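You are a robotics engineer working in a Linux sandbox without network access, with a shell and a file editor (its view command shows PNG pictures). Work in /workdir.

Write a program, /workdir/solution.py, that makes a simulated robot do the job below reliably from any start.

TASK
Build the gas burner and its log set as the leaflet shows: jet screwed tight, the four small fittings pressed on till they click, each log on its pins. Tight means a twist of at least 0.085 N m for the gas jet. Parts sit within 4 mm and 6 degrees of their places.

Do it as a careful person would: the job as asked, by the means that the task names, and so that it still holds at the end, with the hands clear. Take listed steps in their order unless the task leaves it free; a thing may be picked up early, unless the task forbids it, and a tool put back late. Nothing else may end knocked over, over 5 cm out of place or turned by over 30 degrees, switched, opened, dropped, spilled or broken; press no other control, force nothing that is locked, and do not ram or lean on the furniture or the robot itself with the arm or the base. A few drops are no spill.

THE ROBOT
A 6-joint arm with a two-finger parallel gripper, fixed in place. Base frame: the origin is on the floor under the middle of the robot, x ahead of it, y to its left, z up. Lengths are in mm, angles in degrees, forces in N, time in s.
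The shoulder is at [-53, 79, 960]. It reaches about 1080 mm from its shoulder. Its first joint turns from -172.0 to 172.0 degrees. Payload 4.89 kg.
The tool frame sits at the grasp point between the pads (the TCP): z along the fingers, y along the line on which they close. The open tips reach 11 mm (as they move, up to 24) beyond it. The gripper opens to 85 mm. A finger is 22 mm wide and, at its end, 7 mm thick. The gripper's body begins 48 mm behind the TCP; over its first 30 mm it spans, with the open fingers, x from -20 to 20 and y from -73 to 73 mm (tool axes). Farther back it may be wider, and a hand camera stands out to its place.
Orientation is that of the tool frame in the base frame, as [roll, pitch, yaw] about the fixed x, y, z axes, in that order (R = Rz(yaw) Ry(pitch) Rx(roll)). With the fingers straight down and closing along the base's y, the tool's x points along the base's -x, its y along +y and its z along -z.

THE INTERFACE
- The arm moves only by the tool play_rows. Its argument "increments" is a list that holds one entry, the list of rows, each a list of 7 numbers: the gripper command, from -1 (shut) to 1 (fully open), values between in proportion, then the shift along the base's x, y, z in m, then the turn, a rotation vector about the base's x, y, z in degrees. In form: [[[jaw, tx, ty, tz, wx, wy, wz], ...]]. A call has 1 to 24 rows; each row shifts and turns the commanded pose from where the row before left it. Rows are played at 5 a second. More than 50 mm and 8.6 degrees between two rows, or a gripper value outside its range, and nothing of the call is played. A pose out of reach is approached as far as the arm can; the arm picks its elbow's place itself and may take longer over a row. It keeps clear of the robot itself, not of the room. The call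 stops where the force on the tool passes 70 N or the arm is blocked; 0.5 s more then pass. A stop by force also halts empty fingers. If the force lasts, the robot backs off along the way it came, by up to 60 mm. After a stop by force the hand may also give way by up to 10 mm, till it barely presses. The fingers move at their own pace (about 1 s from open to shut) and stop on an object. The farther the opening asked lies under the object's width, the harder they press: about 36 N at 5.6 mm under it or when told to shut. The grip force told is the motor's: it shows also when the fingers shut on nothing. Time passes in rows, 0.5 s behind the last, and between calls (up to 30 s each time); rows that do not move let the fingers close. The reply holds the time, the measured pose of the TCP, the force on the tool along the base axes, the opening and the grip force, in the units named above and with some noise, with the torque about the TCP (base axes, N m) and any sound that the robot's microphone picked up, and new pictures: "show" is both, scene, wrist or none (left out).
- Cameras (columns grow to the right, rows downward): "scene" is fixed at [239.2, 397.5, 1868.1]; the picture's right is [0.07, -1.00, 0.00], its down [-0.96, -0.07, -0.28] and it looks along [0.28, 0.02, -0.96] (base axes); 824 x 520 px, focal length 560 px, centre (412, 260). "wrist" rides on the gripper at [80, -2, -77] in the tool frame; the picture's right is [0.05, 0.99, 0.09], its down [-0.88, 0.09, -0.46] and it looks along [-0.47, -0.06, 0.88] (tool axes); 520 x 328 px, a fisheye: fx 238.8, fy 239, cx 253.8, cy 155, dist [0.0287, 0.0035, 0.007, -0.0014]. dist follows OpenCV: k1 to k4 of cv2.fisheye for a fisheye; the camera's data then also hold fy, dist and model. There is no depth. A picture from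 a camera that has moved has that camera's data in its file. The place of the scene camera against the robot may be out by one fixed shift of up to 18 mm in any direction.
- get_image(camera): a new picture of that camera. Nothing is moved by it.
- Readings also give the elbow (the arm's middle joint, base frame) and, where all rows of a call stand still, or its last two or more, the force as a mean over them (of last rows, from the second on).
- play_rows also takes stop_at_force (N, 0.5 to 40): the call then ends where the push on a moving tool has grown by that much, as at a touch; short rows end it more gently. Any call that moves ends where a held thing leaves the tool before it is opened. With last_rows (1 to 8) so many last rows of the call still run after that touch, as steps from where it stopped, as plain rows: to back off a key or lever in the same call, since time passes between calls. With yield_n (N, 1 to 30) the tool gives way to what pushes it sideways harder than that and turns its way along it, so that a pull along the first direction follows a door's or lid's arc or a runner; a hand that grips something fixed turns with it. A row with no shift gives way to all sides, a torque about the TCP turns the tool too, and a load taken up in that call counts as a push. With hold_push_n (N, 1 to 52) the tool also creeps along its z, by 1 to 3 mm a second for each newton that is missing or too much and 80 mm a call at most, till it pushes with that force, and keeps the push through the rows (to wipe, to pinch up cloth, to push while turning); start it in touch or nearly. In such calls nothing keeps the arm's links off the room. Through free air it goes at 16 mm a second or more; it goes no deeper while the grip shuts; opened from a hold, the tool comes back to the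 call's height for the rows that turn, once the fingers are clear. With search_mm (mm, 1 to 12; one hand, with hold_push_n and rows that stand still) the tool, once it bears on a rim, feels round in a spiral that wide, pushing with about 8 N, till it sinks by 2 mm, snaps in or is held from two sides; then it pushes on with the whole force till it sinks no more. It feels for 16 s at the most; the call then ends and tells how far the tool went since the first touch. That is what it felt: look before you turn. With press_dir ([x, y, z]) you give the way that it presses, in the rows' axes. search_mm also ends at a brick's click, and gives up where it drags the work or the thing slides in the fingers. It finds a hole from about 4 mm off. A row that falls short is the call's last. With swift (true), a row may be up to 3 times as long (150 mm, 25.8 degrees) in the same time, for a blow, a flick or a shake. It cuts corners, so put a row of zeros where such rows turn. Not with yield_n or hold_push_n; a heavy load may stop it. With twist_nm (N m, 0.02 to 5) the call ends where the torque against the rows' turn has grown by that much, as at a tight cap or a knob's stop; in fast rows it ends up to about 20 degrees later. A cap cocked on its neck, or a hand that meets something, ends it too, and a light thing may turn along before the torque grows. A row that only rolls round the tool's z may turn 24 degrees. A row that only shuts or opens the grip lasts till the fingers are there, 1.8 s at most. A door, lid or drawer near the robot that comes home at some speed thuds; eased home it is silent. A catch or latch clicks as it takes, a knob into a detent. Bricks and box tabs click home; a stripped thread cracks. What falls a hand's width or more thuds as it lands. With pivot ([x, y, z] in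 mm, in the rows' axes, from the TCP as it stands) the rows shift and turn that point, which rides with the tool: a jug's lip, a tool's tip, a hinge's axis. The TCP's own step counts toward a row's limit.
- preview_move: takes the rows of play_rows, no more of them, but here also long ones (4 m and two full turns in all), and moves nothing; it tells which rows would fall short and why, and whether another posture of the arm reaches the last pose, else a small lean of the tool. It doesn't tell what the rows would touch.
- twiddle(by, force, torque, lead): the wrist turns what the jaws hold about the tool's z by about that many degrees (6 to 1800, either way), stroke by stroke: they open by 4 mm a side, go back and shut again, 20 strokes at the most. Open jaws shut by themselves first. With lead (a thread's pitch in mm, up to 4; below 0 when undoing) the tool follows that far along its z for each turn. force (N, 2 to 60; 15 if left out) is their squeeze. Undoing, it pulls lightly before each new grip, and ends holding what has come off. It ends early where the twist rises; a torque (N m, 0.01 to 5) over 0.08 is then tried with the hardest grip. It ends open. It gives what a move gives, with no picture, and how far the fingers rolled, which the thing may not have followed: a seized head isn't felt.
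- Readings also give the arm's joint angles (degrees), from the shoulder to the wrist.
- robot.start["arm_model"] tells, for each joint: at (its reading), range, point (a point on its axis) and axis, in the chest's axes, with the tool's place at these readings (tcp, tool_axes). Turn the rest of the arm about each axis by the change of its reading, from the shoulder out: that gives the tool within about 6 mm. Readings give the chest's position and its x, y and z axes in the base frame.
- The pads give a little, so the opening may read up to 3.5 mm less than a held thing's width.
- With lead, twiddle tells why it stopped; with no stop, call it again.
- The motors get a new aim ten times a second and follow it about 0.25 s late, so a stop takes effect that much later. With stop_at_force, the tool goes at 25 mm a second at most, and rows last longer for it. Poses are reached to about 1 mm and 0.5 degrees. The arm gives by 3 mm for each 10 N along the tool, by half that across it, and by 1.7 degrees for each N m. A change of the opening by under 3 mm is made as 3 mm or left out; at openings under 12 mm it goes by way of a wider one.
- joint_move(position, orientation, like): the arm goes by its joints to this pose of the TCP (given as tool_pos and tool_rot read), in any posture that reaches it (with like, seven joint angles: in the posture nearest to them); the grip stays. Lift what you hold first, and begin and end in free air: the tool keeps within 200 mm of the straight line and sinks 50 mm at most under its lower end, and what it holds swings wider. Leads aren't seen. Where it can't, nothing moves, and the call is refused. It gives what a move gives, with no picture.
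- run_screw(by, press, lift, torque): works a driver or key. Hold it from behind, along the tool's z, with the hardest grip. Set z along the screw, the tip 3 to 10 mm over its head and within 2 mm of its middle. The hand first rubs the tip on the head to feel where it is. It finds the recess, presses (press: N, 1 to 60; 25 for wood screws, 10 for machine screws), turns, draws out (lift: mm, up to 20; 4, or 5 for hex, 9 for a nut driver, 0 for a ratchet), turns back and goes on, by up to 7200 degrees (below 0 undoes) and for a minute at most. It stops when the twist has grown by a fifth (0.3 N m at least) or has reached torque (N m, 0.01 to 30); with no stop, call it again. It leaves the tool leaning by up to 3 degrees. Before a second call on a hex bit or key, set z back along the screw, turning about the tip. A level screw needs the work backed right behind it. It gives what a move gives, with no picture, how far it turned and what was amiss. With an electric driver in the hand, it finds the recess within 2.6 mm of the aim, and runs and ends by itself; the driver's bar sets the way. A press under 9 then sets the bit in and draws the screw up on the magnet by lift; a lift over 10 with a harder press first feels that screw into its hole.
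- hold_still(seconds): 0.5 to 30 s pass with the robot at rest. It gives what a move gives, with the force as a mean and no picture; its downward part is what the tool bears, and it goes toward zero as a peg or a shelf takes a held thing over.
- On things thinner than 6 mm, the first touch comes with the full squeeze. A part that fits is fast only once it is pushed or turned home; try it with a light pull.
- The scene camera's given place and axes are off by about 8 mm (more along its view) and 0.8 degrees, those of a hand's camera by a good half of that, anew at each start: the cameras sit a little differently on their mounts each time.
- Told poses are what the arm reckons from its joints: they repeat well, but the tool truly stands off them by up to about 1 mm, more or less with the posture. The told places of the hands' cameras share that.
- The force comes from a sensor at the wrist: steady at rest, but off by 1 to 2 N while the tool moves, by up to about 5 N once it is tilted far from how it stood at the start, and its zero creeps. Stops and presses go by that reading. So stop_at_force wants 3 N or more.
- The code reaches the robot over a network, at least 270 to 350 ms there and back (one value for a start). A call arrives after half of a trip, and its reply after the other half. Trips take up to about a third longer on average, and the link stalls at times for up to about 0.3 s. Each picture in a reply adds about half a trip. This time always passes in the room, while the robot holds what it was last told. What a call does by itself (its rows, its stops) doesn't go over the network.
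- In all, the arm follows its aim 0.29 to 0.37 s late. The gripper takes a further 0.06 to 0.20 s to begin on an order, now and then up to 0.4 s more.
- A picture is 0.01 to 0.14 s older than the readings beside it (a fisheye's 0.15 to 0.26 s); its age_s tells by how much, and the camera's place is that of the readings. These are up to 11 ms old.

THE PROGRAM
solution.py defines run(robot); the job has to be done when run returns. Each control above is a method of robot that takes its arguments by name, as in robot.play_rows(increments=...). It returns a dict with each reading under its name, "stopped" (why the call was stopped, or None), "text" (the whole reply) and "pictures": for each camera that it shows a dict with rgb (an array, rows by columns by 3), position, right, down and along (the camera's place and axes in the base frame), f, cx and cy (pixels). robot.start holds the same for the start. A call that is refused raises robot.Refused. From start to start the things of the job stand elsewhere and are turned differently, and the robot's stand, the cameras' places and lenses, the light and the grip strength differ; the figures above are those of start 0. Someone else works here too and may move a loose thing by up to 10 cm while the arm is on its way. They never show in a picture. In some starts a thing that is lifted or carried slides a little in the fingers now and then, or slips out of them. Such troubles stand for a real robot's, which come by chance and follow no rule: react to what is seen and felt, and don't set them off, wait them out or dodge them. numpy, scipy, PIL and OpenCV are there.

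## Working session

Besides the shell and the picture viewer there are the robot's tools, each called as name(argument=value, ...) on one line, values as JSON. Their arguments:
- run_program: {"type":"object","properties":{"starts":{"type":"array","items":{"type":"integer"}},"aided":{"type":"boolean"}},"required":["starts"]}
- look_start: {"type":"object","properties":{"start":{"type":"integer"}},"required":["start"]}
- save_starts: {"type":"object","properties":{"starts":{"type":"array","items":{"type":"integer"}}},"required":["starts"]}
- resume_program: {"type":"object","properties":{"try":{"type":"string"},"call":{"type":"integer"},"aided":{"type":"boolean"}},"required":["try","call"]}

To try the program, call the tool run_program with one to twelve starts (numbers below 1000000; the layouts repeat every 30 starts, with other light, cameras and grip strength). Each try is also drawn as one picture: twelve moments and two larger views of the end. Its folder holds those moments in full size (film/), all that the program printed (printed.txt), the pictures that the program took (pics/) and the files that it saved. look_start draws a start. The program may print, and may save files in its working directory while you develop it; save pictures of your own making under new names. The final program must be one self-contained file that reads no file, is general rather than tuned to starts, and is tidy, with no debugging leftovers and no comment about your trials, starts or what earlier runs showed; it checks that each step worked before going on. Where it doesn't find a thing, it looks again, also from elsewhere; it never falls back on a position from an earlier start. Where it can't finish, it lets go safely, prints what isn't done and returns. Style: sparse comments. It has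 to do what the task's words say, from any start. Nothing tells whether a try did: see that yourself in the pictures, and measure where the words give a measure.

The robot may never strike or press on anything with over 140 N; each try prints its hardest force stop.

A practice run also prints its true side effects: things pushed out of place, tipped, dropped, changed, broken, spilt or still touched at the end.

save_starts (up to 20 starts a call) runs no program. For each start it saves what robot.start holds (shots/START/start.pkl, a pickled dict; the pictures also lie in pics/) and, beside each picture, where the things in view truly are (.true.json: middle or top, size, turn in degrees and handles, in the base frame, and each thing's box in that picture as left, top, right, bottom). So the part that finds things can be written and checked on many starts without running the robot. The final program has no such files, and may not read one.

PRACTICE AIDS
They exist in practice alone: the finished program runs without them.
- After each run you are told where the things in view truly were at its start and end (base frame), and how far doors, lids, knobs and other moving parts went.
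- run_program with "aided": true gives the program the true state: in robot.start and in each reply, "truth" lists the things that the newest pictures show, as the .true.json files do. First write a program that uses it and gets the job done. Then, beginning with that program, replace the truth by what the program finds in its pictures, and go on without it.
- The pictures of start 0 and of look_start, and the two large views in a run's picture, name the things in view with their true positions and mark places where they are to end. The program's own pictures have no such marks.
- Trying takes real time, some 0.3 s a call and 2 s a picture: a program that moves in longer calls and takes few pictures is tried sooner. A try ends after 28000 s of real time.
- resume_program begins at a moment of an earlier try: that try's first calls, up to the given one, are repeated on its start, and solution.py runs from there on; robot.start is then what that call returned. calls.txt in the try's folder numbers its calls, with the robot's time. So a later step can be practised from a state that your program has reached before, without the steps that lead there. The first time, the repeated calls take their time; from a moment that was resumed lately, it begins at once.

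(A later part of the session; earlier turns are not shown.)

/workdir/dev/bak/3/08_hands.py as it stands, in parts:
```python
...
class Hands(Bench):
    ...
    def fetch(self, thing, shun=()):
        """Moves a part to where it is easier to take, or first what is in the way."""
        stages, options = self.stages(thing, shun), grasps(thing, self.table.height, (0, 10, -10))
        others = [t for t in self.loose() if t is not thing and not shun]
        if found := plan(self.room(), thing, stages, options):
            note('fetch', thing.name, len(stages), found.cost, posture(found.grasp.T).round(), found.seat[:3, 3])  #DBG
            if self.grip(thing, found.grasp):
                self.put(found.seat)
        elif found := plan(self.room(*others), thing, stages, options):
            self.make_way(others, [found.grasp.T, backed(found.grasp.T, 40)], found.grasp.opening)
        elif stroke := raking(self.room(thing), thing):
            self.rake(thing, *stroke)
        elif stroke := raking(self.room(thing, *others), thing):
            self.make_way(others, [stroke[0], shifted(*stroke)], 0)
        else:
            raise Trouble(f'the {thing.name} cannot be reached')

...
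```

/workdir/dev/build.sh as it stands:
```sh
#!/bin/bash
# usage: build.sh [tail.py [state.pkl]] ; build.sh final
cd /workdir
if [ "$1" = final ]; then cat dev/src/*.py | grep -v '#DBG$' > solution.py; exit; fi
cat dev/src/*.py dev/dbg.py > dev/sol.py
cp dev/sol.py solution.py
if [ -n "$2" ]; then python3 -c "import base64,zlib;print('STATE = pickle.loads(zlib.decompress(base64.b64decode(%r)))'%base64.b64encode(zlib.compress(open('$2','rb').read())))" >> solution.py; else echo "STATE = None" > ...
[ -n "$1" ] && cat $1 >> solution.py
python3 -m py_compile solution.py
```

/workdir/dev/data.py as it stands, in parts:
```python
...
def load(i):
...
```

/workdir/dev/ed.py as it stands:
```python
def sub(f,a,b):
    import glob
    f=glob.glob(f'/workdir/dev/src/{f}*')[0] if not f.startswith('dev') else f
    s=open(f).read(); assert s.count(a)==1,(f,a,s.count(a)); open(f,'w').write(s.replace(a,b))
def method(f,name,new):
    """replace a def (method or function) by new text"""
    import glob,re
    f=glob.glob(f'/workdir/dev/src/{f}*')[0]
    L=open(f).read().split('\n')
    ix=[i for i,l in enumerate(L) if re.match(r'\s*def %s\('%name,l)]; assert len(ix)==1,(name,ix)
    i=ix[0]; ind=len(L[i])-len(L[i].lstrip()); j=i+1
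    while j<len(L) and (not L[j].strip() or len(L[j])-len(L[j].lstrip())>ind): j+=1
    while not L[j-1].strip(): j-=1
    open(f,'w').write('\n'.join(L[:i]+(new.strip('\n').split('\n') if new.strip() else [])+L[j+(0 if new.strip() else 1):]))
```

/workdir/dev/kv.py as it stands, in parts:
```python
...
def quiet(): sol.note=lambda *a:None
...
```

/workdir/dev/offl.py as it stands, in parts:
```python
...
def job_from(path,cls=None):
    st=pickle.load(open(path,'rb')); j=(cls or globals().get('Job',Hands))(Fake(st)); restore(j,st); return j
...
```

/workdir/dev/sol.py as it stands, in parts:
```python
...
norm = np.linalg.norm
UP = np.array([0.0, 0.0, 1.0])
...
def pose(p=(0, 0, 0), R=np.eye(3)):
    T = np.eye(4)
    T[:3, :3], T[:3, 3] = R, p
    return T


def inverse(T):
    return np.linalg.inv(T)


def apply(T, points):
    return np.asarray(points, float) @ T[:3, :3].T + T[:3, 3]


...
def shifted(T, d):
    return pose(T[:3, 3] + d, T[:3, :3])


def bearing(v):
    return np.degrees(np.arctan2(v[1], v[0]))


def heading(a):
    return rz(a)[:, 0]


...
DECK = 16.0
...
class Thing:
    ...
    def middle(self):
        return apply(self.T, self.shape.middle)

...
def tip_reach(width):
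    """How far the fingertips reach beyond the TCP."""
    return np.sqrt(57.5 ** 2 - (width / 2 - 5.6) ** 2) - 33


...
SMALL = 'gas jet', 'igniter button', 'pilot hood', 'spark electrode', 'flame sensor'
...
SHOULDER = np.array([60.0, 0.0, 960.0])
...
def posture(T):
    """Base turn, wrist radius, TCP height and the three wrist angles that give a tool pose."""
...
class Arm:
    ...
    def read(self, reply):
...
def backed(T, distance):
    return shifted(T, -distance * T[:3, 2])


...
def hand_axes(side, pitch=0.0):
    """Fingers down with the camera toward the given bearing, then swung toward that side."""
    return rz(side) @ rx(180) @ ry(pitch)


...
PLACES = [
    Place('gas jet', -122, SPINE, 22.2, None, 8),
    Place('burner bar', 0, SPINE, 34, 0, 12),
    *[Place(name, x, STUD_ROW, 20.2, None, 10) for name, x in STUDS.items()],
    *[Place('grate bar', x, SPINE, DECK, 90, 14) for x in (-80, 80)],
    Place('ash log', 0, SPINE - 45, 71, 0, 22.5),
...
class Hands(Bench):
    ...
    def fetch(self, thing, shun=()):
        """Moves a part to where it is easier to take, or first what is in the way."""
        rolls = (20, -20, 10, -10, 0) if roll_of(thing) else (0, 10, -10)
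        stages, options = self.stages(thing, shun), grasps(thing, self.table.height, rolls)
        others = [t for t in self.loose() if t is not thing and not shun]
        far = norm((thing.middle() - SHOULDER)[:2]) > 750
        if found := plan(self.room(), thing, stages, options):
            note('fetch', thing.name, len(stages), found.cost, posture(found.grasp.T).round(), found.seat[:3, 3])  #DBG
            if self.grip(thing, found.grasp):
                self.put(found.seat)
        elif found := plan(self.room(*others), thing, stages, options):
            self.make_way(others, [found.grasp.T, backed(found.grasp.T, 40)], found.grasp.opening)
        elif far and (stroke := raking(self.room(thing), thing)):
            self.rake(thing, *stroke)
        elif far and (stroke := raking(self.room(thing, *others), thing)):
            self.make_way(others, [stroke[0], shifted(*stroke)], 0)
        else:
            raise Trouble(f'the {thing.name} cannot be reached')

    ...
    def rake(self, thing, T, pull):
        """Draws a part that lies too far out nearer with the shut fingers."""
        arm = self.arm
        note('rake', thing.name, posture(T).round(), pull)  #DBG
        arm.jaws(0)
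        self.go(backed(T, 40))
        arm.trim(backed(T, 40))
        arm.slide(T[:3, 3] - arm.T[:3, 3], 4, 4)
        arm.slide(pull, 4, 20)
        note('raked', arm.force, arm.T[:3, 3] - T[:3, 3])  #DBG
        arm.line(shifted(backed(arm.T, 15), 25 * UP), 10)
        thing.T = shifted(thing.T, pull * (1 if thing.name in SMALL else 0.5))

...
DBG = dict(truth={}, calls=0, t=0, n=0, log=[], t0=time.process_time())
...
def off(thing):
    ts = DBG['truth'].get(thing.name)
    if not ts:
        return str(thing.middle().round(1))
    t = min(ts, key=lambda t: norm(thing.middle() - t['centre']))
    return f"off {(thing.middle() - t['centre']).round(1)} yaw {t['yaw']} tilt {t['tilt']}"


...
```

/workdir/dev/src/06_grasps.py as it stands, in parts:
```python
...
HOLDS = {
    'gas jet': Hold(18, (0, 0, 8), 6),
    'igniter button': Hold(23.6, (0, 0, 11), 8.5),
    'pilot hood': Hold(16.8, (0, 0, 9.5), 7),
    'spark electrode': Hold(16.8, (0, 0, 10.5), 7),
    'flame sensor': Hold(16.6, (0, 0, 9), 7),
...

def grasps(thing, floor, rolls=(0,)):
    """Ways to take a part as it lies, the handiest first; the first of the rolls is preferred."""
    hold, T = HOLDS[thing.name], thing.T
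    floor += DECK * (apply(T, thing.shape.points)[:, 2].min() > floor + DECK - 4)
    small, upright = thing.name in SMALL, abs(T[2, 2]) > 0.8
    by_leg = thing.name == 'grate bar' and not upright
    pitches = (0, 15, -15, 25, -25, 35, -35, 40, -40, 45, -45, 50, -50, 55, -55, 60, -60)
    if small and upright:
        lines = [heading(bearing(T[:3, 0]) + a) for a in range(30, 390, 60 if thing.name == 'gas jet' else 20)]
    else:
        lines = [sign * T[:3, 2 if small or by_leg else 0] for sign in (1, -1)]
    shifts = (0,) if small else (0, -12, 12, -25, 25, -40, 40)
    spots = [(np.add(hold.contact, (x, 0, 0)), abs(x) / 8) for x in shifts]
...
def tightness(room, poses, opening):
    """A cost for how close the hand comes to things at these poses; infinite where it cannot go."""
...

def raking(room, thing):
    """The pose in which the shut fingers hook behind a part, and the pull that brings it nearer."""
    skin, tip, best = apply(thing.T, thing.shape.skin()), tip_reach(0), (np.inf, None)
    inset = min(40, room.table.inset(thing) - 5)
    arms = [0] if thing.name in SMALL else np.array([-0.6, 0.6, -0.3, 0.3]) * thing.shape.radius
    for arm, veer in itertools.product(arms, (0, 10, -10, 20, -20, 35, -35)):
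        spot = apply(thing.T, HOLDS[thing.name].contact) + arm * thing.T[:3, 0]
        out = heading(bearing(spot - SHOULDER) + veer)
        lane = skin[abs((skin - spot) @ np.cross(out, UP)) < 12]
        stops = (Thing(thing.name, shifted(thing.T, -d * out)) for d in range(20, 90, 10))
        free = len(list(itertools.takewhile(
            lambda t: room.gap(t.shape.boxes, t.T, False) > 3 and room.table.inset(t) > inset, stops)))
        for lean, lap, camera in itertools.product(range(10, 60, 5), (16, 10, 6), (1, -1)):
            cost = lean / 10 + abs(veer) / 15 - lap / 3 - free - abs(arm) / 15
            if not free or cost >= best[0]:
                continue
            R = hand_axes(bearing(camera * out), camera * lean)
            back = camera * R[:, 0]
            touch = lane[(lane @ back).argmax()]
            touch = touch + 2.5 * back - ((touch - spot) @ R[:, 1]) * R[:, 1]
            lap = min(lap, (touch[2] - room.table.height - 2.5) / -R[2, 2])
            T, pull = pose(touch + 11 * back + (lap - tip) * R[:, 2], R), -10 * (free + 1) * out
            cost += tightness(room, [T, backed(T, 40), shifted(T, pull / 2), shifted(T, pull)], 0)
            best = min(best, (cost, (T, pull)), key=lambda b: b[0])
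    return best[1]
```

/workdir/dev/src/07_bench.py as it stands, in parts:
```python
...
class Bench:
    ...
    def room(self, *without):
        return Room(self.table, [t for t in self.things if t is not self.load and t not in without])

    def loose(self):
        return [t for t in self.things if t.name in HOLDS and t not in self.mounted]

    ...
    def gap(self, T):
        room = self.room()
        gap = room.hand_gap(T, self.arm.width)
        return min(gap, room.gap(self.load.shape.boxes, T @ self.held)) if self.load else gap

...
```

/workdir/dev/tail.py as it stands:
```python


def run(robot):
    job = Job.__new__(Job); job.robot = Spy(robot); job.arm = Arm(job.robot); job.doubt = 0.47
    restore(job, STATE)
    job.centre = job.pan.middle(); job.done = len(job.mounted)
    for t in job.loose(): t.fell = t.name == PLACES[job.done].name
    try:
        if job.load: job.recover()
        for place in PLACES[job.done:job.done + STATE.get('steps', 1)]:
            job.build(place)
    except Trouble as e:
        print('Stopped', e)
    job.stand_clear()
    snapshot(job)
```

```bash
cd /workdir && PYTHONPATH=dev python3 - <<'P'
from ed import *
s=open('dev/src/06_grasps.py').read()
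i=s.index('def raking')
s=s[:i]+'''def raking(room, thing):
    """The pose in which the shut fingers hook behind a part, and the pull that brings it nearer or into the open."""
    skin, tip, best = apply(thing.T, thing.shape.skin()), tip_reach(0), (np.inf, None)
    inset, floor = min(40, room.table.inset(thing) - 5), ground(thing, room.table.height)
    far = norm((thing.middle() - SHOULDER)[:2]) > 750
    arms = [0] if thing.name in SMALL else np.array([-0.6, 0.6, -0.3, 0.3]) * thing.shape.radius
    for arm, veer in itertools.product(arms, (0, 10, -10, 20, -20, 35, -35) if far else range(0, 360, 15)):
        spot = apply(thing.T, HOLDS[thing.name].contact) + arm * thing.T[:3, 0]
        out = heading(bearing(spot - SHOULDER) + veer)
        lane = skin[abs((skin - spot) @ np.cross(out, UP)) < 12]
        stops = (Thing(thing.name, shifted(thing.T, 8 * UP - d * out)) for d in range(20, 90 if far else 50, 10))
        free = len(list(itertools.takewhile(
            lambda t: room.gap(t.shape.boxes, t.T, False) > 3 and room.table.inset(t) > inset, stops)))
        for lean, lap, camera in itertools.product(range(10, 60, 5), (16, 10, 6), (1, -1)):
            cost = lean / 10 + far * abs(veer) / 15 - lap / 3 - free - abs(arm) / 15
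            if not free or cost >= best[0]:
                continue
            R = hand_axes(bearing(camera * out), camera * lean)
            back = camera * R[:, 0]
            touch = lane[(lane @ back).argmax()]
            touch = touch + 2.5 * back - ((touch - spot) @ R[:, 1]) * R[:, 1]
            lap = min(lap, (touch[2] - floor - 2.5) / -R[2, 2])
            T, pull = pose(touch + 11 * back + (lap - tip) * R[:, 2], R), -10 * (free + 1) * out
            cost += tightness(room, [T, backed(T, 40), shifted(T, pull / 2), shifted(T, pull)], 0)
            best = min(best, (cost, (T, pull)), key=lambda b: b[0])
    return best[1]


'''
open('dev/src/06_grasps.py','w').write(s)
sub('06','''    hold, T = HOLDS[thing.name], thing.T
    floor += DECK * (apply(T, thing.shape.points)[:, 2].min() > floor + DECK - 4)
''','''    hold, T, floor = HOLDS[thing.name], thing.T, ground(thing, table)
''')
sub('06','def grasps(thing, floor, rolls=(0,)):','''def ground(thing, table):
    """The height of what a part lies on: the table or the pan."""
    return table + DECK * (apply(thing.T, thing.shape.points)[:, 2].min() > table + DECK - 4)


def grasps(thing, table, rolls=(0,)):''')
sub('08','''        far = norm((thing.middle() - SHOULDER)[:2]) > 750
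''','')
sub('08','elif far and (stroke := raking(self.room(thing), thing)):','elif stroke := raking(self.room(thing), thing):')
sub('08','elif far and (stroke := raking(self.room(thing, *others), thing)):','elif stroke := raking(self.room(thing, *others), thing):')
sub('08','"""Draws a part that lies too far out nearer with the shut fingers."""','"""Draws a part that cannot be gripped where it lies aside with the shut fingers."""')
P
dev/build.sh; cat > dev/t_rk.py <<'P'
from kv import *
import time
quiet()
for a in sys.argv[1:]:
    d,c=a.split('@'); fs=sorted(glob.glob('runs/'+d.replace('/','_start')+'/s[0-9]*.pkl'))
    st=pickle.load(open(fs[-1],'rb')); DBG['calls']=0; j=job_from(fs[-1])
    name=PLACES[len(j.mounted)].name; t=[x for x in j.loose() if x.name==name][0]
    t0=time.time(); r=raking(j.room(t),t)
    P=inverse(j.pan.T)
    print(a,name,apply(P,t.middle()).round(),(P[:3,:3]@t.T[:3,2]).round(2),off(t),time.time()-t0)
    if r: print('   ',apply(P,r[0][:3,3]).round(),(P[:3,:3]@r[1]).round(),posture(r[0]).round())
P
python3 dev/t_rk.py 066/429@477 066/433@215 066/434@171 066/432@0; for s in 429 433 434 432; do tail -n 8 runs/066_start$s/notes.txt | cut -c1-150; done
```

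```text
066/429@477 igniter button [141.  -6.  28.] [-0.32 -0.95 -0.  ] off [-0.5  1.1 -0.1] yaw -160.0 tilt 90 4.699481964111328
    [154.  10.  51.] [-25. -31.  -0.] [ -71.  359.  799.   19.   96. -164.]
066/433@215 flame sensor [  28. -120.    7.] [-0.85  0.49 -0.19] off [-0.1  0.4 -0.3] yaw -168.0 tilt 100 2.300839900970459
    [  38. -127.   37.] [-18. -36.  -0.] [  37.  283.  768.   52.  110. -165.]
066/434@171 spark electrode [108. -63.  25.] [-0.97  0.24 -0.  ] off [0.2 0.2 0.7] yaw -151.0 tilt 90 3.756192684173584
    [134. -62.  48.] [-39.  -9.  -0.] [  36.  481.  787.    9.  113. -112.]
066/432@0 burner bar [-76. 296.   7.] [-0.01 -0.97 -0.23] off [136.  179.8 -22. ] yaw -23.0 tilt 90 0.01725459098815918
[489 1181s cpu106] spot igniter button 1.16 off [-0.5  1.  -0.1] yaw -160.0 tilt 90
[489 1181s cpu110] TROUBLE igniter button the igniter button cannot be reached
[493 1192s cpu111] spot igniter button 1.14 off [-0.4  0.8 -0.1] yaw -160.0 tilt 90
[493 1192s cpu115] TROUBLE igniter button the igniter button cannot be reached
[497 1204s cpu117] spot igniter button 1.14 off [-0.5  1.1 -0.1] yaw -160.0 tilt 90
[497 1204s cpu122] TROUBLE igniter button the igniter button cannot be reached
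[499 1214s cpu122] TROUBLE [('igniter button', np.float64(86.0), 0, 90), ('grate bar', np.float64(269.6), 83.0, 0), ('grate bar', np.float64(202.8), 8
[499 1214s cpu122] snapshot 
[229 595s cpu58] spot flame sensor 0.96 off [-0.   0.2 -0.3] yaw -168.0 tilt 100
[229 595s cpu62] TROUBLE flame sensor the flame sensor cannot be reached
[233 605s cpu62] spot flame sensor 1.00 off [-0.   0.4 -0.3] yaw -168.0 tilt 100
[233 605s cpu65] TROUBLE flame sensor the flame sensor cannot be reached
[237 615s cpu66] spot flame sensor 0.98 off [-0.1  0.4 -0.3] yaw -168.0 tilt 100
[237 615s cpu69] TROUBLE flame sensor the flame sensor cannot be reached
[239 622s cpu69] TROUBLE [('flame sensor', np.float64(53.7), 0, 100), ('igniter button', np.float64(103.5), 0, 0), ('grate bar', np.float64(369.3), 70
[239 622s cpu69] snapshot 
[183 499s cpu62] spot spark electrode 1.03 off [-0.   0.3  0.7] yaw -151.0 tilt 90
[183 499s cpu68] TROUBLE spark electrode the spark electrode cannot be reached
[187 512s cpu69] spot spark electrode 0.97 off [0.4 0.2 0.7] yaw -151.0 tilt 90
[187 512s cpu75] TROUBLE spark electrode the spark electrode cannot be reached
[191 524s cpu75] spot spark electrode 1.01 off [0.2 0.2 0.7] yaw -151.0 tilt 90
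[191 524s cpu81] TROUBLE spark electrode the spark electrode cannot be reached
[193 534s cpu81] TROUBLE [('spark electrode', np.float64(151.1), 0, 90), ('flame sensor', np.float64(68.6), 0, 101), ('igniter button', np.float64(238
[193 534s cpu81] snapshot 
[331 1521s cpu696] spot burner bar 0.54 off [135.  167.6 -12.6] yaw -23.0 tilt 90
[340 1576s cpu704] spot burner bar 0.62 off [125.9 188.8 -29.4] yaw -23.0 tilt 90
[350 1614s cpu712] spot burner bar 0.54 off [137.2 179.1 -22.5] yaw -23.0 tilt 90
[350 1614s cpu713] TROUBLE burner bar the burner bar cannot be reached
[362 1658s cpu722] spot burner bar 0.52 off [136.  179.8 -22. ] yaw -23.0 tilt 90
[362 1658s cpu723] TROUBLE burner bar the burner bar cannot be reached
[364 1672s cpu723] TROUBLE [('burner bar', np.float64(79.1), 19.0, 90), ('pilot hood', np.float64(302.8), 0, 89), ('spark electrode', np.float64(500.2
[364 1672s cpu723] snapshot 
```

```bash
cd /workdir && PYTHONPATH=dev python3 - <<'P'
from ed import *
sub('06','''        stops = (Thing(thing.name, shifted(thing.T, 8 * UP - d * out)) for d in range(20, 90 if far else 50, 10))
''','''        stops = (Thing(thing.name, shifted(thing.T, lift - d * out)) for d in range(20, 90 if far else 50, 10))
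''')
sub('06','''    far = norm((thing.middle() - SHOULDER)[:2]) > 750
''','''    far, lift = norm((thing.middle() - SHOULDER)[:2]) > 750, 8 * UP * (floor > room.table.height)
''')
P
sed -i 's/job.doubt = 0.47/job.doubt = 0.47; job.rigour = 1; job.tight = True/' dev/tail.py; ls runs/066_start429/s0* runs/066_start433/s0* | tr '\n' ' '; dev/build.sh dev/tail.py runs/066_start434/s0171.pkl; sed -n 168,174p runs/066_start434/calls.txt | cut -c1-150
```

```text
runs/066_start429/s0027.pkl runs/066_start429/s0048.pkl runs/066_start429/s0073.pkl runs/066_start429/s0097.pkl runs/066_start429/s0117.pkl runs/066_start429/s0177.pkl runs/066_start429/s0185.pkl runs/066_start429/s0256.pkl runs/066_start429/s0278.pkl runs/066_start429/s0299.pkl runs/066_start429/s0328.pkl runs/066_start429/s0354.pkl runs/066_start429/s0390.pkl runs/066_start429/s0440.pkl runs/066_start429/s0462.pkl runs/066_start429/s0477.pkl runs/066_start429/s0499.pkl runs/066_start433/s0028.pkl runs/066_start433/s0043.pkl runs/066_start433/s0071.pkl runs/066_start433/s0096.pkl runs/066_start433/s0104.pkl runs/066_start433/s0127.pkl runs/066_start433/s0150.pkl runs/066_start433/s0182.pkl runs/066_start433/s0200.pkl runs/066_start433/s0215.pkl runs/066_start433/s0239.pkl 168 462.2 s play_rows
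169 463.8 s play_rows
170 465.1 s play_rows
171 467.2 s play_rows
172 469.2 s play_rows
173 470.9 s play_rows
174 474.2 s play_rows
```

resume_program(try="066_start434", call=171, aided=true)

```text
start 434: the program ran to its end; ended at 659 s after 78 calls; force stops 0; side effects: none; picture: runs/067_start434/film.png
truly, at the start (base frame, mm): burner bar middle [365.0, 673.0, 752.0], turned 44.0 degrees; grate bar middle [849.0, 483.0, 778.0], turned 22.0 degrees; grate bar middle [586.0, 253.0, 778.0], turned 11.0 degrees; oak log middle [162.0, 841.0, 764.0], turned 35.0 degrees; ash log middle [222.0, 719.0, 764.0], turned 57.0 degrees; birch log middle [700.0, 218.0, 751.0], turned 35.0 degrees; charred log middle [828.0, 187.0, 751.0], turned -150.0 degrees; birch log middle [787.0, 364.0, 751.0], turned -50.0 degrees; gas jet middle [594.0, 678.0, 749.0], turned -93.0 degrees; pilot hood middle [719.0, 447.0, 748.0], turned 105.0 degrees; spark electrode middle [655.0, 348.0, 748.0], turned 101.0 degrees; flame sensor middle [378.0, 438.0, 746.0], turned -77.0 degrees; igniter button middle [701.0, 519.0, 750.0], turned -31.0 degrees; wooden rest middle [340.0, 729.0, 743.0], turned -20.0 degrees; burner pan middle [487.0, 533.0, 764.0], turned -47.0 degrees
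truly, at the end (base frame, mm): burner bar middle [497.0, 547.0, 784.0], turned -47.0 degrees; grate bar middle [849.0, 483.0, 778.0], turned 22.0 degrees; grate bar middle [586.0, 253.0, 778.0], turned 11.0 degrees; oak log middle [162.0, 841.0, 764.0], turned 35.0 degrees; ash log middle [222.0, 719.0, 764.0], turned 57.0 degrees; birch log middle [700.0, 218.0, 751.0], turned 35.0 degrees; charred log middle [828.0, 187.0, 751.0], turned -150.0 degrees; birch log middle [787.0, 364.0, 751.0], turned -50.0 degrees; pilot hood middle [365.0, 536.0, 777.0], turned 164.0 degrees; spark electrode middle [396.0, 503.0, 779.0], turned -108.0 degrees; flame sensor middle [378.0, 438.0, 746.0], turned -77.0 degrees; igniter button middle [701.0, 519.0, 750.0], turned -31.0 degrees; burner pan middle [487.0, 533.0, 764.0], turned -47.0 degrees; wooden rest middle [340.0, 728.0, 743.0], turned -20.0 degrees
```

```bash
cd /workdir && dev/sum.sh 067; head -n 14 runs/067_start434/notes.txt | cut -c1-170; dev/build.sh dev/tail.py runs/066_start433/s0215.pkl
```

```text
== 067_start434 RAKE@176 RAKE@184 f sp
[176 475s cpu1] spot spark electrode 0.98 off [0.  0.1 0.7] yaw -151.0 tilt 90
[176 475s cpu11] rake spark electrode [  36.  481.  787.    9.  113. -112.] [-33.25  22.24  -0.  ]
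[181 503s cpu11] raked [-0.4 -0.7 -2. ] [-32.51  21.91   0.62]
[184 507s cpu12] spot spark electrode 0.97 off [0.5 0.8 0.7] yaw -149.0 tilt 90
[184 507s cpu19] rake spark electrode [ 32. 493. 784.  -2.  80.  77.] [ 28.16 -28.41  -0.  ]
[190 532s cpu19] raked [-0.8 -0.6  0.1] [ 28.45 -28.32  -0.41]
[193 536s cpu19] spot spark electrode 1.03 off [ 0.7  0.7 -0.3] yaw -146.0 tilt 90
[193 536s cpu25] fetch spark electrode 8 8.52 [ 40. 527. 784.  -3. 115. -84.] [675.69 348.37 747.67]
[197 552s cpu25] last look 0.89 [-0.36  0.27  0.  ] off [ 0.3  1.  -0.3] yaw -146.0 tilt 90
[199 557s cpu25] gripped 16.90 [-0.6 -0.4 -1.3] [-0.17  0.16 -0.03]
[200 559s cpu25] lifted 16.90 [-0.8 -0.1 -2.3] [-0.11 -0.23  0.06]
[203 569s cpu25] measure 4 [-0.38 -0.34 -0.72] [-0.05  4.1   0.36] 0.70 off [ 0.8 -0.9  0.4] yaw 5.0 tilt 90
[208 577s cpu25]    > play_rows stopped in row 6: TOUCH {} [-0.1, -0.2, -0.3] 16.90
[208 577s cpu25] put 2.16 [-0.1 -0.2 -0.3]
```

resume_program(try="066_start433", call=215, aided=true)

```text
start 433: the program ran to its end; ended at 757 s after 87 calls; force stops 0; side effects: none; picture: runs/068_start433/film.png
truly, at the start (base frame, mm): burner bar middle [414.0, 654.0, 746.0], turned 40.0 degrees; grate bar middle [826.0, 402.0, 770.0], turned 59.0 degrees; grate bar middle [685.0, 131.0, 770.0], turned -63.0 degrees; oak log middle [347.0, 740.0, 756.0], turned 41.0 degrees; ash log middle [259.0, 877.0, 756.0], turned -28.0 degrees; birch log middle [801.0, 221.0, 743.0], turned 148.0 degrees; charred log middle [721.0, 50.0, 743.0], turned -8.0 degrees; birch log middle [856.0, 261.0, 743.0], turned -50.0 degrees; gas jet middle [584.0, 152.0, 741.0], turned -81.0 degrees; pilot hood middle [703.0, 351.0, 740.0], turned 34.0 degrees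; spark electrode middle [820.0, 72.0, 740.0], turned -14.0 degrees; flame sensor middle [446.0, 273.0, 738.0], turned -65.0 degrees; igniter button middle [615.0, 285.0, 742.0], turned 59.0 degrees
truly, at the end (base frame, mm): burner bar middle [533.0, 481.0, 776.0], turned -51.0 degrees; grate bar middle [826.0, 402.0, 770.0], turned 59.0 degrees; grate bar middle [685.0, 131.0, 770.0], turned -63.0 degrees; oak log middle [347.0, 740.0, 756.0], turned 41.0 degrees; ash log middle [259.0, 877.0, 756.0], turned -28.0 degrees; birch log middle [801.0, 221.0, 743.0], turned 148.0 degrees; charred log middle [721.0, 50.0, 743.0], turned -8.0 degrees; birch log middle [856.0, 261.0, 743.0], turned -50.0 degrees; pilot hood middle [400.0, 480.0, 769.0], turned 149.0 degrees; spark electrode middle [428.0, 445.0, 771.0], turned -67.0 degrees; flame sensor middle [457.0, 410.0, 773.0], turned 83.0 degrees; igniter button middle [615.0, 285.0, 742.0], turned 59.0 degrees; burner pan middle [521.0, 468.0, 756.0], turned -51.0 degrees; wooden rest middle [430.0, 685.0, 735.0], turned -42.0 degrees; leaflet middle [697.0, 739.0, 864.0], turned -49.0 degrees
```

```bash
cd /workdir && dev/sum.sh 068; head -n 14 runs/068_start433/notes.txt | cut -c1-170; dev/build.sh dev/tail.py runs/066_start429/s0477.pkl
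```

```text
== 068_start433 (spot@220 0.53) RAKE@229 f fl
[220 573s cpu1] spot flame sensor 0.53 off [  1.1 -14.2  15. ] yaw -168.0 tilt 100
[227 590s cpu2] spot flame sensor 0.96 off [ 0.   0.6 -0.3] yaw -168.0 tilt 100
[229 594s cpu3] spot flame sensor 0.93 off [-0.1  0.1 -0.3] yaw -168.0 tilt 100
[229 594s cpu8] rake flame sensor [  37.  283.  768.   52.  110. -165.] [-39.    -8.87  -0.  ]
[236 621s cpu8] raked [-3.5  5.9 -1.5] [-37.59  -8.48   0.14]
[239 627s cpu8] spot flame sensor 1.00 off [-0.  -0.2 -0.3] yaw -27.0 tilt 100
[241 629s cpu9] spot flame sensor 0.97 off [ 0.2 -0.3 -0.3] yaw -27.0 tilt 100
[241 629s cpu11] fetch flame sensor 8 2.67 [ 34. 432. 759.  -5. 100. -63.] [185.47 739.79 741.93]
[244 640s cpu11] last look 1.00 [ 0.29 -0.14  0.  ] off [ 0.5 -0.5 -0.3] yaw -27.0 tilt 100
[250 650s cpu11] gripped 16.50 [0.1 1.8 0.1] [-0.82  0.65 -0.35]
[251 652s cpu11] lifted 16.50 [ 0.9  2.2 -1.5] [-0.33  0.1  -0.03]
[253 658s cpu11] measure 4 [ 0.11 -0.01 -0.56] [ 0.01  3.44 -0.26] 1.00 off [-0.1  0.1  0.4] yaw 31.0 tilt 103
[258 667s cpu11]    > play_rows stopped in row 6: TOUCH {} [-1.1, 2.2, 0.3] 16.50
[258 667s cpu11] put 1.04 [-1.1  2.2  0.3]
```

resume_program(try="066_start429", call=477, aided=true)

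```text
start 429: the program ran to its end; ended at 1389 s after 98 calls; force stops 0; side effects: none; picture: runs/069_start429/film.png
truly, at the start (base frame, mm): burner bar middle [634.0, -267.0, 763.0], turned 128.0 degrees; grate bar middle [250.0, -287.0, 787.0], turned 138.0 degrees; grate bar middle [192.0, -524.0, 787.0], turned -76.0 degrees; oak log middle [879.0, -64.0, 773.0], turned -66.0 degrees; ash log middle [676.0, -134.0, 773.0], turned -22.0 degrees; birch log middle [63.0, -568.0, 760.0], turned -35.0 degrees; charred log middle [444.0, -772.0, 760.0], turned 126.0 degrees; birch log middle [244.0, -737.0, 760.0], turned -30.0 degrees; gas jet middle [232.0, -406.0, 758.0], turned -159.0 degrees; pilot hood middle [168.0, -481.0, 757.0], turned -151.0 degrees; spark electrode middle [290.0, -619.0, 757.0], turned -32.0 degrees; flame sensor middle [119.0, -647.0, 755.0], turned 147.0 degrees; igniter button middle [396.0, -584.0, 759.0], turned -145.0 degrees; burner pan middle [445.0, -361.0, 773.0], turned -139.0 degrees; wooden rest middle [617.0, -228.0, 752.0], turned -132.0 degrees; leaflet middle [735.0, -578.0, 881.0], turned -142.0 degrees
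truly, at the end (base frame, mm): burner bar middle [459.0, -373.0, 793.0], turned -139.0 degrees; grate bar middle [250.0, -287.0, 787.0], turned 138.0 degrees; grate bar middle [186.0, -532.0, 787.0], turned -76.0 degrees; oak log middle [879.0, -64.0, 773.0], turned -66.0 degrees; ash log middle [676.0, -134.0, 773.0], turned -22.0 degrees; birch log middle [63.0, -568.0, 760.0], turned -35.0 degrees; charred log middle [444.0, -772.0, 760.0], turned 126.0 degrees; birch log middle [244.0, -737.0, 760.0], turned -30.0 degrees; pilot hood middle [453.0, -240.0, 786.0], turned 86.0 degrees; spark electrode middle [419.0, -270.0, 788.0], turned -65.0 degrees; flame sensor middle [385.0, -299.0, 790.0], turned -2.0 degrees; igniter button middle [305.0, -367.0, 779.0], turned -153.0 degrees; burner pan middle [445.0, -361.0, 773.0], turned -139.0 degrees; wooden rest middle [617.0, -228.0, 752.0], turned -132.0 degrees
```

```bash
cd /workdir && dev/sum.sh 069; head -n 14 runs/069_start429/notes.txt | cut -c1-170
```

```text
== 069_start429 RAKE@482 RAKE@491 RAKE@502 f <531  {'out of reach, approached as far as the arm can': 'row 4> ig
[482 1158s cpu2] spot igniter button 0.85 off [-0.6  1.1 -0.1] yaw -160.0 tilt 90
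[482 1158s cpu10] rake igniter button [-73. 429. 801. -10.  90.   0.] [ 11.3  -38.37  -0.  ]
[486 1179s cpu11] raked [-0.1  0.1  0.9] [ 10.56 -38.24  -0.13]
[489 1183s cpu12] spot igniter button 0.81 off [-0.3  0.7 -0.2] yaw 6.0 tilt 180
[491 1186s cpu13] spot igniter button 1.05 off [-0.2  0.7 -0.2] yaw 6.0 tilt 180
[491 1186s cpu22] rake igniter button [-76. 432. 790. -10.  92. 166.] [ 18.8 -35.3  -0. ]
[499 1218s cpu23] raked [-0.2 -0.3  0.6] [ 18.35 -34.72  -0.28]
[502 1223s cpu24] spot igniter button 0.94 off [-0.5  1.  -0.2] yaw 6.0 tilt 180
[502 1223s cpu34] rake igniter button [-75. 468. 780. -10.  92. -13.] [ 18.84 -35.28  -0.  ]
[510 1255s cpu34] raked [-0.3  0.   0.5] [ 19.07 -35.     0.47]
[513 1259s cpu35] spot igniter button 1.19 off [-0.4  0.6 -0.2] yaw 6.0 tilt 180
[513 1259s cpu43] fetch igniter button 8 9.78 [-63. 620. 776. -29. 119. 138.] [ 314.78 -631.04  759.89]
[517 1279s cpu43] last look 0.73 [-0.08  0.23  0.  ] off [-0.5  0.8 -0.2] yaw 6.0 tilt 180
[522 1288s cpu43] gripped 24.10 [-2.4  0.6  1.3] [-0.02 -0.28 -0.35]
```

```bash
cd /workdir && cp -r dev/src dev/bak/13 && dev/build.sh
```

```text
(no output)
```

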